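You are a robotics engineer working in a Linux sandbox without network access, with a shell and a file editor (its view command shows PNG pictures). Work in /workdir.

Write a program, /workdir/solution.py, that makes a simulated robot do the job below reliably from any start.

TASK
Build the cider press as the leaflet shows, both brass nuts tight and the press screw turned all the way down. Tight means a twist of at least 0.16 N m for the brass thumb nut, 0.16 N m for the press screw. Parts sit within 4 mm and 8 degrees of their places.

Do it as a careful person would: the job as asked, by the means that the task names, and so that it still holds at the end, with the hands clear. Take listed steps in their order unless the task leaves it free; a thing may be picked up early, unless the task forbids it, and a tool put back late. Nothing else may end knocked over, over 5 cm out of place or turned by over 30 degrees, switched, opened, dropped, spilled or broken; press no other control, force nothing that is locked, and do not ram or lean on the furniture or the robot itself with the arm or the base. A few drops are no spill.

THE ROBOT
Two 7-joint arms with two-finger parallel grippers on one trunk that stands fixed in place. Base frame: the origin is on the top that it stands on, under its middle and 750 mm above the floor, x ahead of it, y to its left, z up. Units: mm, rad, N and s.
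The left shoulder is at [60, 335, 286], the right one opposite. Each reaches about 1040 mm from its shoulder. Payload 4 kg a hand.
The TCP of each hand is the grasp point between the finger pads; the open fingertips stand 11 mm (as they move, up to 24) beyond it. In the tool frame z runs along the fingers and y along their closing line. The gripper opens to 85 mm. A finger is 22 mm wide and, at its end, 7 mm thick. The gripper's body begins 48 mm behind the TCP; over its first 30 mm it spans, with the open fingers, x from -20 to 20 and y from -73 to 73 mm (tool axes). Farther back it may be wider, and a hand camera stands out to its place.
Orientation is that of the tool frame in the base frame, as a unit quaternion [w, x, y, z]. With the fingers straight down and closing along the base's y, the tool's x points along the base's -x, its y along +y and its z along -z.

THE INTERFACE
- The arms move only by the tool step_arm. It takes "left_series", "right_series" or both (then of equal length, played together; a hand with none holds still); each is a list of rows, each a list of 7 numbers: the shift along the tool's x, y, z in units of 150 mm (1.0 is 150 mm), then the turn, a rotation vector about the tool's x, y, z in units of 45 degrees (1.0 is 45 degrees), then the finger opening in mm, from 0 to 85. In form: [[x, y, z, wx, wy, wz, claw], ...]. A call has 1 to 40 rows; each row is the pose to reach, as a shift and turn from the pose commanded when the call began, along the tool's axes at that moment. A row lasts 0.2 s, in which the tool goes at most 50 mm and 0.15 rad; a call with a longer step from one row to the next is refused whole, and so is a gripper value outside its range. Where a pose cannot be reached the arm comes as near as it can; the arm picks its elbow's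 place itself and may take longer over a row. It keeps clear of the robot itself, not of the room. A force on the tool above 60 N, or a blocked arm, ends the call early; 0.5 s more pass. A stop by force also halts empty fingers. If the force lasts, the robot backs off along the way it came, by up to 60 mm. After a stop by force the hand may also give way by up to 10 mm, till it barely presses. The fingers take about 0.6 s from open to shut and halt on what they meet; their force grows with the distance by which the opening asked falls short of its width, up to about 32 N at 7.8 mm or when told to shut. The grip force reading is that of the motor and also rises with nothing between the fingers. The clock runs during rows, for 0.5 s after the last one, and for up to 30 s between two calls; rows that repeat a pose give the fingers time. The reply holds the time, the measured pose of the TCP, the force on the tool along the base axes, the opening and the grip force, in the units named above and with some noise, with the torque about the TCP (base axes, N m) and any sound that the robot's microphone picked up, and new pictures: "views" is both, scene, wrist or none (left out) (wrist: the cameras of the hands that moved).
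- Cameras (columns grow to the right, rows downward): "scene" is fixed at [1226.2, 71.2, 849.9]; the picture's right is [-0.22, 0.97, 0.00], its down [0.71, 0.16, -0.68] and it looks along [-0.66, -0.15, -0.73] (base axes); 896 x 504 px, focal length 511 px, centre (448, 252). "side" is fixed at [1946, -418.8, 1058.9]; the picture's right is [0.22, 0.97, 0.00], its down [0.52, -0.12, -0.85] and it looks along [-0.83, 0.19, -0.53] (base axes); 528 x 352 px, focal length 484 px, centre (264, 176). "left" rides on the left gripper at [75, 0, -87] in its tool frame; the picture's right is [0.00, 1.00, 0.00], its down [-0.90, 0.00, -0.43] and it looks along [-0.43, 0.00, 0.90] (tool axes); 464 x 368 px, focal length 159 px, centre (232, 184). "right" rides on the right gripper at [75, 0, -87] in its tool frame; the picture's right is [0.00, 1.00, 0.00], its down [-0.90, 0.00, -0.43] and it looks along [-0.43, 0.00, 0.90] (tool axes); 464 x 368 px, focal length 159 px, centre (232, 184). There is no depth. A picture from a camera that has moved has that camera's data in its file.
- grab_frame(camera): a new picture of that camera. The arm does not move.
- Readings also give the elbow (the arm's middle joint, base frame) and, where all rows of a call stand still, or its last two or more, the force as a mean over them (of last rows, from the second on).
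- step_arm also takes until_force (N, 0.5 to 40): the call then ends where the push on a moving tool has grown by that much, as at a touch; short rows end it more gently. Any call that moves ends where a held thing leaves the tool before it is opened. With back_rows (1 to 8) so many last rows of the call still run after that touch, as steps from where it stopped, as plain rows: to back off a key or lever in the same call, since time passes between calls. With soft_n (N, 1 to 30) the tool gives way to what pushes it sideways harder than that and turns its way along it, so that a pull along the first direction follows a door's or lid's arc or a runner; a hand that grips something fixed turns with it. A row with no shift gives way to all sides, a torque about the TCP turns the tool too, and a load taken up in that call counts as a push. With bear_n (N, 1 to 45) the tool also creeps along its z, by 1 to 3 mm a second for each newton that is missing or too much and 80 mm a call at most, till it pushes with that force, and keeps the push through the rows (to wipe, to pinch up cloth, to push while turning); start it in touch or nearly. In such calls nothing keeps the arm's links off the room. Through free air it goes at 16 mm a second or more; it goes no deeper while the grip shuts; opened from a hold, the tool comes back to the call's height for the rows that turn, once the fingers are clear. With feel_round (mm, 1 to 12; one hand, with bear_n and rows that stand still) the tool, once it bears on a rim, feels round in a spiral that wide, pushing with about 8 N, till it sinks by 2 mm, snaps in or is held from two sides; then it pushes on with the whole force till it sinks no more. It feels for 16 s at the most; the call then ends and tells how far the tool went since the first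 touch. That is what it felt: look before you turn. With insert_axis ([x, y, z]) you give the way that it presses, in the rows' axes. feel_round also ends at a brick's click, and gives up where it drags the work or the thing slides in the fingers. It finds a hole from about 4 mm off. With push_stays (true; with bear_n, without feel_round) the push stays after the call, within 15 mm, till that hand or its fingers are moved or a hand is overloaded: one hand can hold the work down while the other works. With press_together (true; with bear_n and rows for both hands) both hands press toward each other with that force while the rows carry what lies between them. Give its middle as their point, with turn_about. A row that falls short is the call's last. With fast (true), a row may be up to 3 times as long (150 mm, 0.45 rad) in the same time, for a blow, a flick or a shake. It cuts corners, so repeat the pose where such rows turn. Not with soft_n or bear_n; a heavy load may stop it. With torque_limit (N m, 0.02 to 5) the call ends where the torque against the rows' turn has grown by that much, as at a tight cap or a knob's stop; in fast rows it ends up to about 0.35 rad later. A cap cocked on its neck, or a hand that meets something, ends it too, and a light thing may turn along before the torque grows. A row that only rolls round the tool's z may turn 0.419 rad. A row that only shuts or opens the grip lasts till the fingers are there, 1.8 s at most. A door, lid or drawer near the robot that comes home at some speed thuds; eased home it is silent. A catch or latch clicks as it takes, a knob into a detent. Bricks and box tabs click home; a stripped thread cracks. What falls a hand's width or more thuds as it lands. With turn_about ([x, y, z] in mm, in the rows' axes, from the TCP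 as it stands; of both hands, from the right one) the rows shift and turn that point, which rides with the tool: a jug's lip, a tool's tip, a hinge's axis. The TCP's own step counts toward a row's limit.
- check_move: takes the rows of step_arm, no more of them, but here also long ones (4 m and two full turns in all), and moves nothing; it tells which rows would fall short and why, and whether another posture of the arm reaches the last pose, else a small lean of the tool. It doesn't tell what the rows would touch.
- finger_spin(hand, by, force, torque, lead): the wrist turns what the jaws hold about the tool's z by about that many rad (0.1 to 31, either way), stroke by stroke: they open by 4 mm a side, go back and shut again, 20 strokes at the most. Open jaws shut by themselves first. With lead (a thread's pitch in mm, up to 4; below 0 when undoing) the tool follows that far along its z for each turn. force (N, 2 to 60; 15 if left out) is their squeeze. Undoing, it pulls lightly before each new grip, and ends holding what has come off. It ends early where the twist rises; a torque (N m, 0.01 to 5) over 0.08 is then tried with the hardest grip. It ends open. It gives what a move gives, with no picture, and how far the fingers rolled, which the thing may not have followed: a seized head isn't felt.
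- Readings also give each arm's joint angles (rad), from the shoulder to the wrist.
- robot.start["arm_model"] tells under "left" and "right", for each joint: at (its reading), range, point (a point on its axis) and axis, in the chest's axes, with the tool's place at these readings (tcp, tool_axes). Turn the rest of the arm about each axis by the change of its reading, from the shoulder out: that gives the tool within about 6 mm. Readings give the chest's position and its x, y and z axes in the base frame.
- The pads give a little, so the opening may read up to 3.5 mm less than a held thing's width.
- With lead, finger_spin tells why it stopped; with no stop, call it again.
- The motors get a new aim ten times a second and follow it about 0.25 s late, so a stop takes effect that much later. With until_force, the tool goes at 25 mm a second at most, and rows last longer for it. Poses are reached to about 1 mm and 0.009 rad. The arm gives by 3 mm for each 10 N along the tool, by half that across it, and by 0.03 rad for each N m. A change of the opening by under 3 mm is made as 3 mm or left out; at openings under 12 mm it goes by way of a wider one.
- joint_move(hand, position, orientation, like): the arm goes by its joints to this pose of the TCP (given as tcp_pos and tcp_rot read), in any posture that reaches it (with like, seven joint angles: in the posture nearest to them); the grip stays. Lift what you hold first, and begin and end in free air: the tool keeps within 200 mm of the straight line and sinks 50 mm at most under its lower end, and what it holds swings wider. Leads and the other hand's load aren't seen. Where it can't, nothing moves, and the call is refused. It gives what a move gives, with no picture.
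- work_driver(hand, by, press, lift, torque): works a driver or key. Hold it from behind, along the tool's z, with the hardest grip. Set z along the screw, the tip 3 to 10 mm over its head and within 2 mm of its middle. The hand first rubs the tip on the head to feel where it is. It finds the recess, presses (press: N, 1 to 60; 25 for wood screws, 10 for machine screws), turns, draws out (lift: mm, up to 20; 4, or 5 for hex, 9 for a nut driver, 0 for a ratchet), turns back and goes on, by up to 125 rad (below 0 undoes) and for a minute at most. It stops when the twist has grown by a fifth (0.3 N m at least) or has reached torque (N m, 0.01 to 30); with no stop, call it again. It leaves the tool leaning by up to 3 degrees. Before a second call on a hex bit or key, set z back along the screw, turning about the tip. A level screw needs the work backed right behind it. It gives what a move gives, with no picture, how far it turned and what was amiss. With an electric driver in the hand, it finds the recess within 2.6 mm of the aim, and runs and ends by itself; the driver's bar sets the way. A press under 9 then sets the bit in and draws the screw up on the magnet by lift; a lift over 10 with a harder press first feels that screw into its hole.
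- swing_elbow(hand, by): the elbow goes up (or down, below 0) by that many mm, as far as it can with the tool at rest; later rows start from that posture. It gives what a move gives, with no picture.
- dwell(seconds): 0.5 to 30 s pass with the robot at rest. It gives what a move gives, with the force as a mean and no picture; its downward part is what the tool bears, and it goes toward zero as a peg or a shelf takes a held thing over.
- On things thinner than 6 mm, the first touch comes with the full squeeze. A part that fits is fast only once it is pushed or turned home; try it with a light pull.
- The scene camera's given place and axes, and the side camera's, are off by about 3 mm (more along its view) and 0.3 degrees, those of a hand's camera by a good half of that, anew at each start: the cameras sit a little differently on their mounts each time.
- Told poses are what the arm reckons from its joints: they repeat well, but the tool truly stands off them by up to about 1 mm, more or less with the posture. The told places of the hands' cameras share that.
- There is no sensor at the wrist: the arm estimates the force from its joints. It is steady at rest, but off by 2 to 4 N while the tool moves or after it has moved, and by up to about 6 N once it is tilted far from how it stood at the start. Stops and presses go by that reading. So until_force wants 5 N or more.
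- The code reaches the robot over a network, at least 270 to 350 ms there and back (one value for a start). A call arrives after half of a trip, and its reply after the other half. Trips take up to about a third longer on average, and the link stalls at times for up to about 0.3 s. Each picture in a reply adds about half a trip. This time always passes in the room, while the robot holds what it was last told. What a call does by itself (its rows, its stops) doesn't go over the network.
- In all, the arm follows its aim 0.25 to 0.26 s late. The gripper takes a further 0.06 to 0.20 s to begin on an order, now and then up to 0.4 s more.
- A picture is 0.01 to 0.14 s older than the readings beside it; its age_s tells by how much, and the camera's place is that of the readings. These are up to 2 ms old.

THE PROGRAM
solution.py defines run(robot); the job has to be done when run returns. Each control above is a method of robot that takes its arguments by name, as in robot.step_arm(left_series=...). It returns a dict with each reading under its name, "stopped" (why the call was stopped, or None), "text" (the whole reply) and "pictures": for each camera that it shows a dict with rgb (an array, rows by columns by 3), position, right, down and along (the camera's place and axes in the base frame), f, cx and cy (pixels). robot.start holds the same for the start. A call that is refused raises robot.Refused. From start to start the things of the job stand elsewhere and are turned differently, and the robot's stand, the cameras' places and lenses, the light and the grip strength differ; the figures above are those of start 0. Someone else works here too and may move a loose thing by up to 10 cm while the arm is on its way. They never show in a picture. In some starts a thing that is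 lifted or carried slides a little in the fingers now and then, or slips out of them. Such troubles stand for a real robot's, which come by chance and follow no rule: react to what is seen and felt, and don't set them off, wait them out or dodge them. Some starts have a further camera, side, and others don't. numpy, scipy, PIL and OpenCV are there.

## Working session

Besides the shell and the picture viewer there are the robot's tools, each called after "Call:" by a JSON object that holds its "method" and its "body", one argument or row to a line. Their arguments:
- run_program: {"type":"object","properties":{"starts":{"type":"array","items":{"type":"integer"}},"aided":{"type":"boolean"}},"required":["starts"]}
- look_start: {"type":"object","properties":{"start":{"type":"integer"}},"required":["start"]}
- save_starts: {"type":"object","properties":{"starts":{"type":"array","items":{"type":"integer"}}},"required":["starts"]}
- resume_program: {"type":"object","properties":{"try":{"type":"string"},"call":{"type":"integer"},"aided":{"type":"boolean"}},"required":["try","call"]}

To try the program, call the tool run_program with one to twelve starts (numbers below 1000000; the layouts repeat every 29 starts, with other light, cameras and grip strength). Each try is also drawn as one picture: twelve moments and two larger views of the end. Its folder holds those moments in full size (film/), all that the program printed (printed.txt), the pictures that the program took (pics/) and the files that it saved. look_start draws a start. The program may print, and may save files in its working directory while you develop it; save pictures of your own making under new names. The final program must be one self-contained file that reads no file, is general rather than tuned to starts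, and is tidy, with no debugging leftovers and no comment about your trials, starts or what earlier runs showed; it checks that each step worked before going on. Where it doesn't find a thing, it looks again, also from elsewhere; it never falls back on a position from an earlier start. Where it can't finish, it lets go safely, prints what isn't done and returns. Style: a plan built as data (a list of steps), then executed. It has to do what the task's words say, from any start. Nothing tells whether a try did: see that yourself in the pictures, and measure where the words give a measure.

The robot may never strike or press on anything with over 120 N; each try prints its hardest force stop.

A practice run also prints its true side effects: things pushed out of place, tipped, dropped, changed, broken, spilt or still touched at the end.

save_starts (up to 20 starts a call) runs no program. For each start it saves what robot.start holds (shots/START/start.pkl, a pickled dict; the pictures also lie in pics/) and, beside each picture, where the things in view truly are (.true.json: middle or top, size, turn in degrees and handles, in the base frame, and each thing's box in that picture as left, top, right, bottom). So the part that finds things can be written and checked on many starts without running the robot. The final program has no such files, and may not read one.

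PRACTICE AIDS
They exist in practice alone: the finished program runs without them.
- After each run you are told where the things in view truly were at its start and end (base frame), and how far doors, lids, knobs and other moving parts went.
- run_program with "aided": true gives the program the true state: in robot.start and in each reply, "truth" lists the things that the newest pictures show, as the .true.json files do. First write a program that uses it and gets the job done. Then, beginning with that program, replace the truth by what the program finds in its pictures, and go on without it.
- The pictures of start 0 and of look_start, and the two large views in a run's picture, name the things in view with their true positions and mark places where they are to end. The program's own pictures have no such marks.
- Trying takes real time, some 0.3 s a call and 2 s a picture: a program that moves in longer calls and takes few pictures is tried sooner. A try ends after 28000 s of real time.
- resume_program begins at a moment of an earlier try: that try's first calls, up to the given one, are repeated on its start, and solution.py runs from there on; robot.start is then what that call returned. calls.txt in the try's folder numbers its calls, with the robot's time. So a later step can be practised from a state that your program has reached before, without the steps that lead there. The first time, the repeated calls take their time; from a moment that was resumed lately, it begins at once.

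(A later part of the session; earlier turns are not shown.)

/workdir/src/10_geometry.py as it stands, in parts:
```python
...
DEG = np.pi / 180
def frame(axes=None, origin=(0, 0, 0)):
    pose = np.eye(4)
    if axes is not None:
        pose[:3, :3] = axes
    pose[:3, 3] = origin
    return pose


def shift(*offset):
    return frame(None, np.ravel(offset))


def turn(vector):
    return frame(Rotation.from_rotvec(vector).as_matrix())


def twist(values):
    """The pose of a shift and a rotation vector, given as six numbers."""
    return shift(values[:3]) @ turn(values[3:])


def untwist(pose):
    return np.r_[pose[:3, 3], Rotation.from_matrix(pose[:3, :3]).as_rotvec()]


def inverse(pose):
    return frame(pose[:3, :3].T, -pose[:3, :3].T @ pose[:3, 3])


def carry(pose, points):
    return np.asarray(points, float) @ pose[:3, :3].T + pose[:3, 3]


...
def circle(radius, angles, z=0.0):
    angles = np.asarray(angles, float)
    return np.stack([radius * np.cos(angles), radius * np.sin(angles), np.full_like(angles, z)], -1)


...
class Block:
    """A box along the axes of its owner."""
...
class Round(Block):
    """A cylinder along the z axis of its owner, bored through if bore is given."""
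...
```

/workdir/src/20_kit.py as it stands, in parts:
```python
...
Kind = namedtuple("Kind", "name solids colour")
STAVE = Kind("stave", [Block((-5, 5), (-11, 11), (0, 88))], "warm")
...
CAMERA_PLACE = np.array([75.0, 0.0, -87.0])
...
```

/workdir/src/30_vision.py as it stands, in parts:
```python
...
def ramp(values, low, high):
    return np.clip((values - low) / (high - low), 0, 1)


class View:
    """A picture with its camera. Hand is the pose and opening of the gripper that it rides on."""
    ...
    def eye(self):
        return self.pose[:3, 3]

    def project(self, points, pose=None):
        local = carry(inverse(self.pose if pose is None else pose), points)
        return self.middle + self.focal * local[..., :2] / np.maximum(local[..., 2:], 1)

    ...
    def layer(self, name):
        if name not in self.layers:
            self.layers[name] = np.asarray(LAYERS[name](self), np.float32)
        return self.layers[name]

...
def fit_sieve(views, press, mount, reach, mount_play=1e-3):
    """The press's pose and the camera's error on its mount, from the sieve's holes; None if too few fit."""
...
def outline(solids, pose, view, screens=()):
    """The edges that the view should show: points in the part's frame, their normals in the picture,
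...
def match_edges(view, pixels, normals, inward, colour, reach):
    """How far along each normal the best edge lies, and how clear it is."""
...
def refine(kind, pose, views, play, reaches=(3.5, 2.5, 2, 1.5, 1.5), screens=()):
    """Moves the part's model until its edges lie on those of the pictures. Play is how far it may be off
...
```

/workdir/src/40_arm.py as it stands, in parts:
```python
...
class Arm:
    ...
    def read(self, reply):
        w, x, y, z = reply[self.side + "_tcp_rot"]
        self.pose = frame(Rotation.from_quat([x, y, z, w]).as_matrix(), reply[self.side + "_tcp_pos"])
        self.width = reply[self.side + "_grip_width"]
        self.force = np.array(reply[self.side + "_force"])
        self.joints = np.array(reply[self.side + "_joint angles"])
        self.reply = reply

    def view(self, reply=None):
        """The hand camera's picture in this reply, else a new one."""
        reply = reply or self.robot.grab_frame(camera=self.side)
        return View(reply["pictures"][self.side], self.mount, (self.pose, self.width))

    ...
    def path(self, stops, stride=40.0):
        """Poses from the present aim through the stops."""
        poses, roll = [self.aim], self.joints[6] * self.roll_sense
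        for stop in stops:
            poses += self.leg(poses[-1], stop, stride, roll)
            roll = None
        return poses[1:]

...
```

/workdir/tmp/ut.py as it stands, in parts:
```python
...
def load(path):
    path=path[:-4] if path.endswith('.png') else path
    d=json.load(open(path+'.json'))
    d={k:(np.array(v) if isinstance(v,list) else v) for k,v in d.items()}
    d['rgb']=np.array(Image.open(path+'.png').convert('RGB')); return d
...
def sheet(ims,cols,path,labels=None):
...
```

Call:
{"method": "run_program", "body": {
  "starts": [0,4]
}}

```text
start 0: the program ran to its end; ended at 73 s after 24 calls; force stops 0; side effects: none; picture: runs/006_start0/film.png
truly, at the start (base frame, mm): oak stave middle [283.0, -304.0, 53.0], turned 45.0 degrees; oak stave middle [313.0, -274.0, 53.0], turned 45.0 degrees; oak stave middle [342.0, -245.0, 53.0], turned 45.0 degrees; oak stave middle [372.0, -215.0, 53.0], turned 45.0 degrees; oak stave middle [241.0, -262.0, 53.0], turned 45.0 degrees; oak stave middle [270.0, -232.0, 53.0], turned 45.0 degrees; oak stave middle [300.0, -202.0, 53.0], turned 45.0 degrees; oak stave middle [330.0, -172.0, 53.0], turned 45.0 degrees; oak stave middle [198.0, -219.0, 53.0], turned 45.0 degrees; oak stave middle [228.0, -189.0, 53.0], turned 45.0 degrees; oak stave middle [257.0, -160.0, 53.0], turned 45.0 degrees; oak stave middle [287.0, -130.0, 53.0], turned 45.0 degrees; iron hoop middle [635.0, 235.0, 17.0], turned 45.0 degrees; oak plunger middle [322.0, -60.0, 53.0], turned 45.0 degrees; thrust cap middle [792.0, 101.0, 17.0], turned 62.0 degrees; press beam middle [716.0, 154.0, 18.0], turned 45.0 degrees
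truly, at the end (base frame, mm): oak stave middle [283.0, -304.0, 53.0], turned 45.0 degrees; oak stave middle [313.0, -274.0, 53.0], turned 45.0 degrees; oak stave middle [342.0, -245.0, 53.0], turned 45.0 degrees; oak stave middle [372.0, -215.0, 53.0], turned 45.0 degrees; oak stave middle [241.0, -262.0, 53.0], turned 45.0 degrees; oak stave middle [270.0, -232.0, 53.0], turned 45.0 degrees; oak stave middle [300.0, -202.0, 53.0], turned 45.0 degrees; oak stave middle [330.0, -172.0, 53.0], turned 45.0 degrees; oak stave middle [198.0, -219.0, 53.0], turned 45.0 degrees; oak stave middle [228.0, -189.0, 53.0], turned 45.0 degrees; oak stave middle [257.0, -160.0, 53.0], turned 45.0 degrees; oak stave middle [287.0, -130.0, 53.0], turned 45.0 degrees; iron hoop middle [635.0, 235.0, 17.0], turned 45.0 degrees; oak plunger middle [322.0, -60.0, 53.0], turned 45.0 degrees; thrust cap middle [792.0, 101.0, 17.0], turned 62.0 degrees; press beam middle [716.0, 154.0, 18.0], turned 45.0 degrees
right 0 0 340 149 None [642.95   1.42  -2.04] [-0.974  1.543  1.639] [ 0.106 -0.287  0.9  ] [ 0.4 -1.3 -1.2]
right 0 0 220 139 None [589.37   1.08  -1.88] [-0.159  1.08   1.792] [ 0.684 -0.496  0.   ] [-0.4 -1.4  0.1]
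right 0 0 310 39 None [535.63   1.15   0.  ] [0.208 1.14  0.096] [-0.011  0.086 -0.4  ] [ 0.1 -0.8 -0.7]
right 0 0 220 -61 None [589.37   1.08   1.88] [ 0.574  1.136 -1.553] [0.503 0.417 0.5  ] [ 0.  -0.6 -0.1]
right 0 0 364 -31 None [595.7    1.32   1.52] [ 0.595  1.286 -1.279] [-0.706  0.044 -0.134] [ 2.   0.2 -0.7]
FIT [484.0905  11.2879   0.       0.       0.       0.7857] [-1.6568e+00  1.3342e+00  1.7890e+00 -1.3000e-03  2.8000e-03 -3.5000e-03]
right -170 -100 330 -45 None [469.37   1.11   1.35] [ 0.658  1.119 -1.143] [-0.516  0.498  0.3  ] [-0.2 -0.3 -0.9]
right -300 -80 300 -45 None [348.12   0.95   1.32] [ 0.625  0.944 -1.325] [0.566 0.387 0.4  ] [-0.2 -0.1  0.2]
right -260 0 300 45 None [ 3.233e+02  9.500e-01 -2.700e-01] [0.794 0.958 0.066] [0.271 0.204 0.4  ] [-0.8  0.5  0. ]
right -120 -40 330 105 None [499.66   1.14  -1.45] [0.742 1.166 1.728] [ 0.562 -0.126 -0.3  ] [-0.9  0.1 -1.2]
left 0 0 340 -147 None [628.22   1.39   2.05] [-0.536  1.412  1.827] [-0.691 -0.087  1.7  ] [ 0.9 -0.2  0.6]
left 0 0 300 -137 None [600.51   1.25   1.88] [-0.384  1.271  1.714] [ 0.029 -0.188 -0.3  ] [ 0.6 -0.2  1.2]
left 0 0 220 -37 None [484.87   0.87   0.  ] [0.    0.859 0.016] [-0.118  0.514  0.3  ] [-0.7 -1.   0.2]
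left 0 0 310 63 None [604.52   1.28  -1.88] [ 0.37   1.293 -1.705] [-0.122  0.197 -0.1  ] [ 0.4 -1.3  0.9]
left 0 0 364 33 None [581.77   1.3   -1.54] [ 0.351  1.253 -1.393] [ 0.366 -0.427  0.463] [ 2.2 -1.5  0.3]
FIT [484.6724  11.174    0.       0.       0.       0.7832] [ 6.338e-01 -3.634e-01 -1.394e+00 -6.000e-04 -7.000e-04  7.600e-03]
left 200 -110 330 -45 None [6.8104e+02 1.5200e+00 4.5000e-01] [0.003 1.515 0.456] [ 0.124 -0.323 -0.2  ] [ 0.2 -0.5  0.2]
left 260 20 240 -45 None [574.66   1.08   0.65] [-0.012  1.086  0.656] [-0.753  0.356 -0.6  ] [-0.2  0.3  1.3]
left 300 -100 322 245 None [775.03   1.83   1.85] [-0.002  1.84   1.599] [15.108 42.637 -1.382] [-1.1 -0.8  0.4]
left 340 0 322 245 None [719.92   1.6    1.92] [-0.019  1.587  1.922] [-0.025  0.313 -0.743] [ 0.3 -1.7  0.2]

start 4: the program ran to its end; ended at 77 s after 24 calls; force stops 0; side effects: none; picture: runs/006_start4/film.png
truly, at the start (base frame, mm): oak stave middle [283.0, -304.0, 53.0], turned 45.0 degrees; oak stave middle [313.0, -274.0, 53.0], turned 45.0 degrees; oak stave middle [342.0, -245.0, 53.0], turned 45.0 degrees; oak stave middle [372.0, -215.0, 53.0], turned 45.0 degrees; oak stave middle [241.0, -262.0, 53.0], turned 45.0 degrees; oak stave middle [270.0, -232.0, 53.0], turned 45.0 degrees; oak stave middle [300.0, -202.0, 53.0], turned 45.0 degrees; oak stave middle [330.0, -172.0, 53.0], turned 45.0 degrees; oak stave middle [198.0, -219.0, 53.0], turned 45.0 degrees; oak stave middle [228.0, -189.0, 53.0], turned 45.0 degrees; oak stave middle [257.0, -160.0, 53.0], turned 45.0 degrees; oak stave middle [287.0, -130.0, 53.0], turned 45.0 degrees; iron hoop middle [635.0, 235.0, 17.0], turned 45.0 degrees; oak plunger middle [322.0, -60.0, 53.0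], turned 45.0 degrees; thrust cap middle [677.0, 29.0, 17.0], turned -41.0 degrees; press beam middle [716.0, 154.0, 18.0], turned 45.0 degrees
truly, at the end (base frame, mm): oak stave middle [283.0, -304.0, 53.0], turned 45.0 degrees; oak stave middle [313.0, -274.0, 53.0], turned 45.0 degrees; oak stave middle [342.0, -245.0, 53.0], turned 45.0 degrees; oak stave middle [372.0, -215.0, 53.0], turned 45.0 degrees; oak stave middle [241.0, -262.0, 53.0], turned 45.0 degrees; oak stave middle [270.0, -232.0, 53.0], turned 45.0 degrees; oak stave middle [300.0, -202.0, 53.0], turned 45.0 degrees; oak stave middle [330.0, -172.0, 53.0], turned 45.0 degrees; oak stave middle [198.0, -219.0, 53.0], turned 45.0 degrees; oak stave middle [228.0, -189.0, 53.0], turned 45.0 degrees; oak stave middle [257.0, -160.0, 53.0], turned 45.0 degrees; oak stave middle [287.0, -130.0, 53.0], turned 45.0 degrees; iron hoop middle [635.0, 235.0, 17.0], turned 45.0 degrees; oak plunger middle [322.0, -60.0, 53.0], turned 45.0 degrees; thrust cap middle [677.0, 29.0, 17.0], turned -41.0 degrees; press beam middle [716.0, 154.0, 18.0], turned 45.0 degrees
right 0 0 340 -71 None [637.94   1.41   2.04] [ 0.586  1.457 -1.796] [-0.789  0.472 -0.   ] [-0.6  1.6  0.7]
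right 0 0 220 -61 None [584.07   1.07   1.88] [ 0.426  1.103 -1.632] [ 0.938 -0.035  0.3  ] [-0.6  0.8  3.5]
right 0 0 310 39 None [530.67   1.14   0.  ] [0.028 1.14  0.033] [-0.313 -0.09  -0.4  ] [-0.2  0.9  2.9]
right 0 0 220 139 None [584.07   1.07  -1.88] [-0.325  1.094  1.7  ] [ 0.149 -0.596  0.5  ] [0.7 0.9 0.5]
right 0 0 364 109 None [590.94   1.31  -1.53] [-0.361  1.285  1.398] [ 0.362 -0.576 -0.262] [ 1.4 -0.1  0.4]
FIT [483.7429  11.3518   0.       0.       0.       0.789 ] [-2.1249e+00 -6.7000e-02 -2.8845e+00 -3.4000e-03  3.3000e-03  1.9000e-03]
right -170 -100 330 -42 None [461.34   1.1    1.31] [ 0.188  1.1   -1.237] [0.297 0.326 0.3  ] [-0.3  3.1  0.7]
right -300 -80 300 -42 None [340.92   0.95   1.28] [ 0.175  0.949 -1.258] [-0.738  0.096 -0.3  ] [-0.2  1.   1.1]
right -260 0 300 48 None [319.66   0.95  -0.32] [0.335 0.951 0.288] [ 0.101 -0.325 -0.   ] [0.4 1.3 1.2]
right -120 -40 330 108 None [497.13   1.14  -1.49] [0.384 1.145 1.641] [0.605 0.135 0.5  ] [-2.4  0.3 -0.1]
left 0 0 340 -147 None [626.84   1.38   2.05] [-0.396  1.403  1.89 ] [-0.083  0.08   0.2  ] [-1.8  1.7  0.2]
left 0 0 310 -137 None [603.13   1.27   1.88] [-0.063  1.272  1.871] [-0.228  0.26  -0.   ] [1.3 1.9 0.9]
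left 0 0 220 -37 None [483.44   0.87   0.  ] [0.279 0.876 0.182] [ 0.814  0.098 -0.   ] [0.1 0.3 0.8]
left 0 0 310 63 None [603.13   1.27  -1.88] [ 0.71   1.342 -1.552] [-0.511  0.545 -0.2  ] [0.3 0.2 1.4]
left 0 0 364 33 None [580.45   1.29  -1.54] [ 0.71   1.264 -1.232] [-0.382 -0.073 -0.461] [0.2 0.2 1. ]
FIT [484.2586  10.9387   0.       0.       0.       0.7883] [ 1.8169e+00 -8.6830e-01  3.7292e+00 -1.5000e-03  5.0000e-04 -0.0000e+00]
left 200 -110 330 -42 None [6.7745e+02 1.5100e+00 3.9000e-01] [0.286 1.529 0.506] [ 0.413 -0.376  0.2  ] [-1.   2.1 -0.9]
left 260 20 240 -42 None [569.83   1.07   0.59] [0.288 1.089 0.77 ] [ 0.184 -0.161  0.9  ] [-0.8  0.5  1.4]
left 300 -100 322 248 None [771.76   1.85   1.8 ] [0.187 1.841 1.573] [11.703 39.619 -2.022] [-0.3  0.   1.7]
left 340 0 322 248 None [716.39   1.59   1.87] [0.176 1.59  1.925] [ 0.215 -0.361 -1.118] [-0.1  0.4  1.8]
```

```bash
cd /workdir; ls runs; cat runs/*start4/printed.txt
```

```text
003_start0
004_start0
005_start0
006_start0
006_start4
right 0 0 340 -71 None [637.94   1.41   2.04] [ 0.586  1.457 -1.796] [-0.789  0.472 -0.   ] [-0.6  1.6  0.7]
right 0 0 220 -61 None [584.07   1.07   1.88] [ 0.426  1.103 -1.632] [ 0.938 -0.035  0.3  ] [-0.6  0.8  3.5]
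right 0 0 310 39 None [530.67   1.14   0.  ] [0.028 1.14  0.033] [-0.313 -0.09  -0.4  ] [-0.2  0.9  2.9]
right 0 0 220 139 None [584.07   1.07  -1.88] [-0.325  1.094  1.7  ] [ 0.149 -0.596  0.5  ] [0.7 0.9 0.5]
right 0 0 364 109 None [590.94   1.31  -1.53] [-0.361  1.285  1.398] [ 0.362 -0.576 -0.262] [ 1.4 -0.1  0.4]
FIT [483.7429  11.3518   0.       0.       0.       0.789 ] [-2.1249e+00 -6.7000e-02 -2.8845e+00 -3.4000e-03  3.3000e-03  1.9000e-03]
right -170 -100 330 -42 None [461.34   1.1    1.31] [ 0.188  1.1   -1.237] [0.297 0.326 0.3  ] [-0.3  3.1  0.7]
right -300 -80 300 -42 None [340.92   0.95   1.28] [ 0.175  0.949 -1.258] [-0.738  0.096 -0.3  ] [-0.2  1.   1.1]
right -260 0 300 48 None [319.66   0.95  -0.32] [0.335 0.951 0.288] [ 0.101 -0.325 -0.   ] [0.4 1.3 1.2]
right -120 -40 330 108 None [497.13   1.14  -1.49] [0.384 1.145 1.641] [0.605 0.135 0.5  ] [-2.4  0.3 -0.1]
left 0 0 340 -147 None [626.84   1.38   2.05] [-0.396  1.403  1.89 ] [-0.083  0.08   0.2  ] [-1.8  1.7  0.2]
left 0 0 310 -137 None [603.13   1.27   1.88] [-0.063  1.272  1.871] [-0.228  0.26  -0.   ] [1.3 1.9 0.9]
left 0 0 220 -37 None [483.44   0.87   0.  ] [0.279 0.876 0.182] [ 0.814  0.098 -0.   ] [0.1 0.3 0.8]
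left 0 0 310 63 None [603.13   1.27  -1.88] [ 0.71   1.342 -1.552] [-0.511  0.545 -0.2  ] [0.3 0.2 1.4]
left 0 0 364 33 None [580.45   1.29  -1.54] [ 0.71   1.264 -1.232] [-0.382 -0.073 -0.461] [0.2 0.2 1. ]
FIT [484.2586  10.9387   0.       0.       0.       0.7883] [ 1.8169e+00 -8.6830e-01  3.7292e+00 -1.5000e-03  5.0000e-04 -0.0000e+00]
left 200 -110 330 -42 None [6.7745e+02 1.5100e+00 3.9000e-01] [0.286 1.529 0.506] [ 0.413 -0.376  0.2  ] [-1.   2.1 -0.9]
left 260 20 240 -42 None [569.83   1.07   0.59] [0.288 1.089 0.77 ] [ 0.184 -0.161  0.9  ] [-0.8  0.5  1.4]
left 300 -100 322 248 None [771.76   1.85   1.8 ] [0.187 1.841 1.573] [11.703 39.619 -2.022] [-0.3  0.   1.7]
left 340 0 322 248 None [716.39   1.59   1.87] [0.176 1.59  1.925] [ 0.215 -0.361 -1.118] [-0.1  0.4  1.8]
```

```bash
cd /workdir/tmp; cat > dv.py <<'EOF'
import sys,pickle,json,time,glob; sys.path.insert(0,'/workdir/tmp')
for _f in sorted(glob.glob('/workdir/src/[1-9][0-9]_*.py')): exec(compile(open(_f).read(),_f,'exec'))
from ut import load, sheet
from PIL import Image, ImageDraw
np.set_printoptions(precision=2,suppress=True,linewidth=200)
CAMF=frame(np.array([[0,1,0],[-.9025,0,-.4306],[-.4306,0,.9025]]).T,CAMERA_PLACE)
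def mk(d):
    t=d['told']; h,w=d['rgb'].shape[:2]
    v=View(dict(right=t[:3,0],down=t[:3,1],along=t[:3,2],position=t[:3,3],f=d['f'],cx=w/2,cy=h/2,rgb=d['rgb']),hand=d['hand']); v.pose=d['pose']; return v
def overlay(view,items,centre=None,half=None,size=300,screens=(),layer=None):
    # items: list of (solids,pose)
    pts=[view.project(carry(p,outline(s,p,view,screens).points)) for s,p in items]
    allp=np.concatenate(pts) if pts else np.zeros((0,2))
    if centre is None: c=(allp.min(0)+allp.max(0))/2 if len(allp) else view.middle
    else: c=view.project(centre)
    if half is None: half=max(20,np.ptp(allp,axis=0).max()*.62) if len(allp) else 100
    k=size/2/half
    M=np.array([[k,0,size/2-k*c[0]],[0,k,size/2-k*c[1]]])
    src=view.rgb if layer is None else np.dstack([view.layer(layer)*255]*3)
    im=np.clip(cv2.warpAffine(src,M,(size,size),flags=cv2.INTER_CUBIC),0,255).astype('u1')
    for i,P in enumerate(pts):
        for q in P*k+M[:,2]: cv2.circle(im,(int(q[0]*16),int(q[1]*16)),14,[(0,255,255),(255,0,255),(0,255,0),(0,80,255)][i%4],-1,cv2.LINE_AA,4)
    return im
def dimfit(make,x0,pose,views,play,step=.5,colour='warm'):
    # Gauss-Newton on dimensions through the mean signed edge offsets
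    def cost(x):
        k=Kind('x',make(x),colour); f=refine(k,pose,views,play,(2,1.5)); tot=0;n=0
        for v in views:
            P,N,I=outline(k.solids,f.pose,v)
            if len(P)<6: continue
            o,c=match_edges(v,v.project(carry(f.pose,P)),N,I,colour,2)
            tot+=(ramp(c,.05,.4)*np.exp(-(o/.8)**2)).sum(); n+=len(P)
        return tot/n,f.pose
    x=np.array(x0,float); best,pose=cost(x)
    for st in (2*step,step,step/2):
        for rep in range(3):
            ch=False
            for i in range(len(x)):
                for s in (st,-st):
                    y=x.copy(); y[i]+=s; c,p=cost(y)
                    if c>best: best,x,pose,ch=c,y,p,True; break
            if not ch: break
    return x,best,pose
EOF
cat > t_dim.py <<'EOF'
from dv import *
def v4(n):
    f=glob.glob(f'../runs/004_start0/pics/{n:03d}_*.png')[0]; v=View(load(f)); v.hand=(v.told@inverse(CAMF),40); return v
Rv=[v4(n) for n in (4,5,7,8,9,11,12,14,15,18,19,20)]; Lv=[v4(n) for n in (38,40,41,42,44,45,47,48,50,51)]
P0=shift(484.3,11,0)@turn(Z*45*DEG)
PR,MR=fit_sieve(Rv,P0,np.eye(4),6,1); PL,ML=fit_sieve(Lv,P0,np.eye(4),6,1)
print(untwist(PR),untwist(MR),untwist(PL),untwist(ML))
def V(n):
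    v=v4(n); v.pose=v.told@(MR if n<37 else ML); return v
ims=[]
def do(name,make,x0,pose,ns,colour,play=(3,3,3,.02,.02,.03)):
    vs=[V(n) for n in ns]
    pose=refine(Kind('',make(x0),colour),pose,vs,play,(5,4,3,2,2)).pose
    x,b,p=dimfit(make,x0,pose,vs,play,colour=colour); print(name,x,round(b,2),untwist(inverse(PR if ns[0]<37 else PL)@p))
    for v in vs[:3]: ims.append(overlay(v,[(make(x),p)]))
if __name__=='__main__':
  do('stave',lambda x:[Block((-5,5),(-11,11),(0,88))],[0],PR@shift(-239,-80,9),[22,25,27,23,28,30,33],'warm')
  do('hoop',lambda x:[Round(x[0],(0,16),bore=x[1])]+[Round(x[2],(0,16),(s*x[4],0),bore=x[3]) for s in(-1,1)]+[Block((63*s,76*s),(-x[5],x[5]),(0,16)) for s in(-1,1)],[66,61,13,6.7,86,7.5],PL@shift(265,52,9),[54,55,61,52,58,59],'dark')
  do('beam',lambda x:[Round(x[0],(0,18),bore=x[1])]+[Round(x[2],(0,x[6]),(s*x[4],0),bore=x[3]) for s in(-1,1)]+[Block((12*s,80*s),(-x[5],x[5]),(0,x[6])) for s in(-1,1)],[17,7.5,12.5,4.5,86,10,14],PL@shift(265,-62,9),[56,58,61,55,65,63],'red')
  do('plunger',lambda x:[Round(45,(0,x[0])),Round(x[1],(x[0],x[2])),Round(x[3],(x[2],88))],[12,14,78,7],PR@shift(-165,65,9),[5,31,14,22,19,20,28,11],'warm')
  do('stand',lambda x:[Round(x[0],(9,x[1]),bore=x[2])],[15,39,6.5],PR@shift(-165,-70,0),[30,31,33,14,19,22,28],None,(3,3,.01,.001,.001,.001))
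  do('posts',lambda x:[Round(r,z,(s*x[6],0)) for s in(-1,1) for r,z in((x[0],(30,x[3])),(x[1],(x[3],x[4])),(x[2],(x[4],x[5])))],[8,6,4,91,149,177,86],PR,[8,11,33,5,14,17,19,20,4,12,28,9,18],None,(.01,.01,.01,.001,.001,.001))
  sheet(ims,6,'a.png')
EOF
time python3 t_dim.py
```

```text
[484.09  11.26   0.     0.     0.     0.79] [-1.78  1.05  1.83 -0.    0.   -0.01] [485.67  11.6    0.     0.     0.     0.79] [ 1.07 -0.8  -1.19 -0.   -0.    0.01]
stave [5.] 0.36 [-238.42  -80.33   10.61   -0.01   -0.02    0.08]
hoop [66.   61.   13.25  6.45 86.    7.75] 0.62 [264.69  52.02   7.85   0.     0.    -0.  ]
beam [17.    7.75 12.75  4.25 86.25 10.75 13.5 ] 0.68 [264.58 -62.     7.99   0.01   0.    -0.  ]
plunger [12.5 15.  76.5  6.5] 0.55 [-165.09   65.13    9.22    0.01    0.     -0.  ]
stand [15.5  35.75  6.75] 0.52 [-164.7   -69.81   -0.     -0.      0.      0.  ]
posts [  8.5    6.     3.75  91.   148.   178.    86.25] 0.57 [0. 0. 0. 0. 0. 0.]
real	0m33.737s
user	0m33.143s
sys	0m0.359s
```

View /workdir/tmp/a.png

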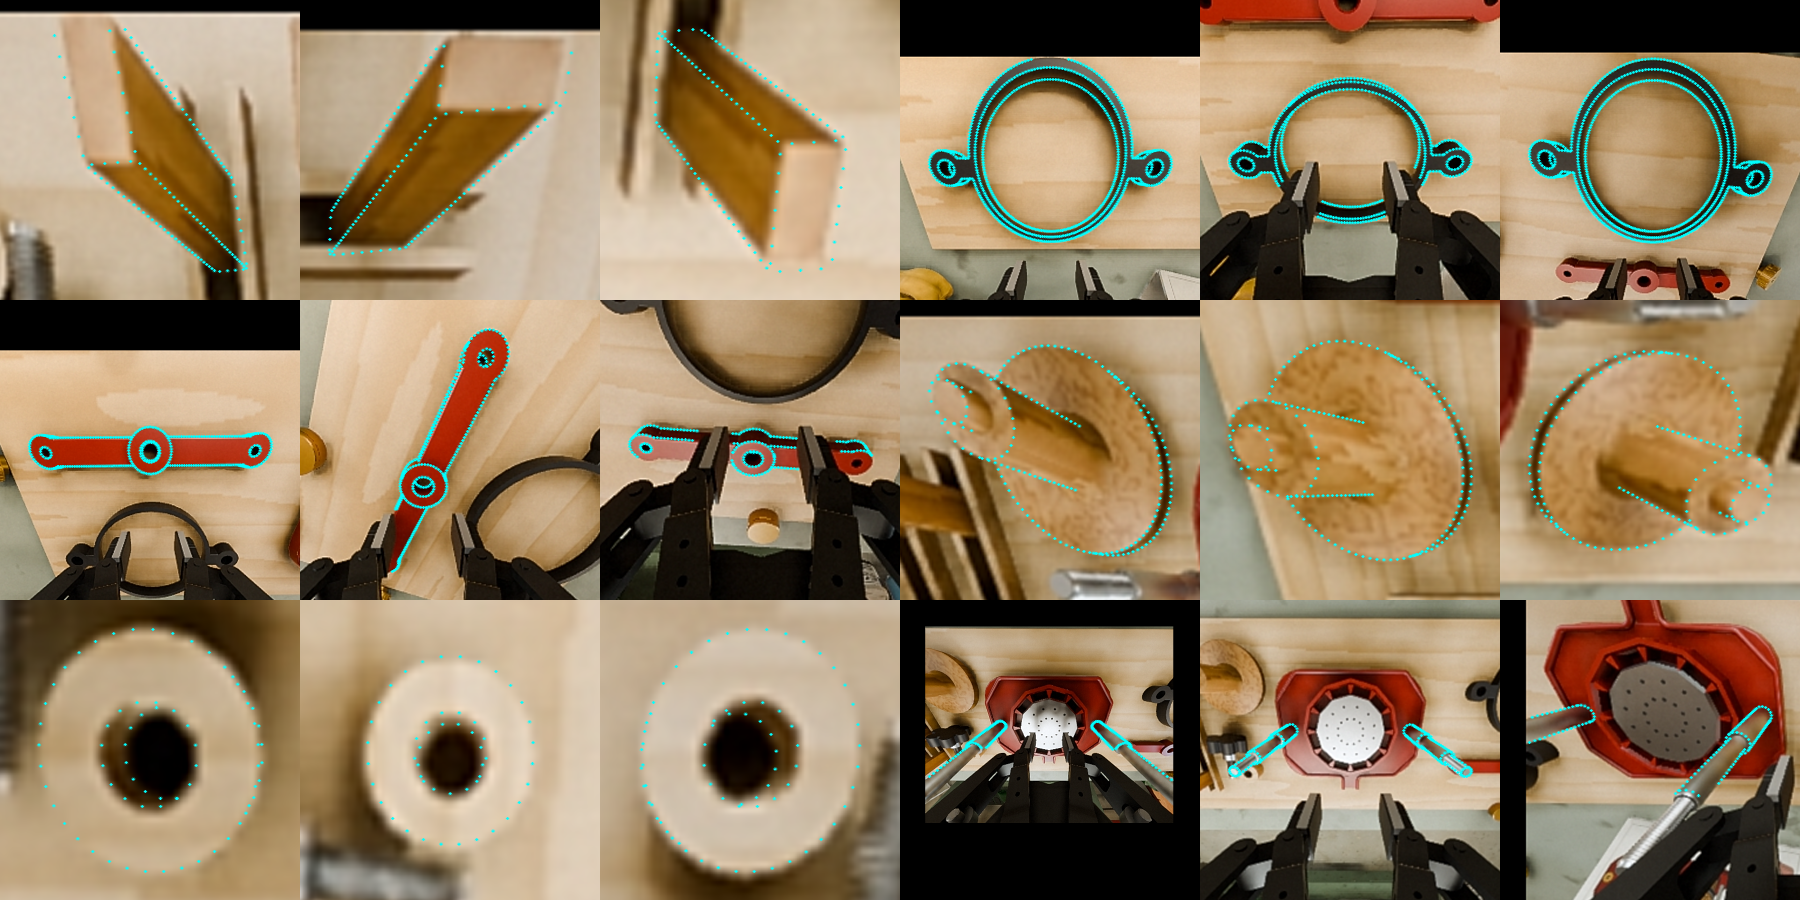

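```bash
cd /workdir/tmp; cat > t_hold.py <<'EOF'
from dv import *
MR=twist([-1.66,1.33,1.79,-.0013,.0028,-.0035])
ims=[]
for n in (23,24,26,28,37):
    f=glob.glob(f'../runs/005_start0/pics/{n:03d}_right.png')[0]; v=View(load(f),MR); H=v.told@inverse(CAMF); v.hand=(H,10)
    G=H@shift(0,0,89.3)@turn(X*np.pi)@turn(Z*np.pi/2)
    ft=refine(STAVE,G,[v],(.3,2,2,.02,.005,.005))
    print(untwist(inverse(G)@ft.pose),ft.support)
    ims.append(overlay(v,[(STAVE.solids,ft.pose)],half=45,size=370))
    ims.append(overlay(v,[],centre=carry(G,(0,0,60)),half=45,size=370))
sheet(ims[::2]+ims[1::2],5,'a.png')
EOF
python3 t_hold.py
```

```text
[ 0.2   0.19  0.08 -0.01  0.    0.  ] 0.4414264066560902
[ 0.02 -0.39 -0.43  0.01 -0.    0.  ] 0.2552441136628922
[ 0.04  0.28  0.25 -0.    0.    0.  ] 0.21640769471138951
[ 0.09  0.4   0.23 -0.    0.    0.  ] 0.2143108544979115
[-0.01  0.62  0.54 -0.   -0.   -0.  ] 0.09724290156455712
```

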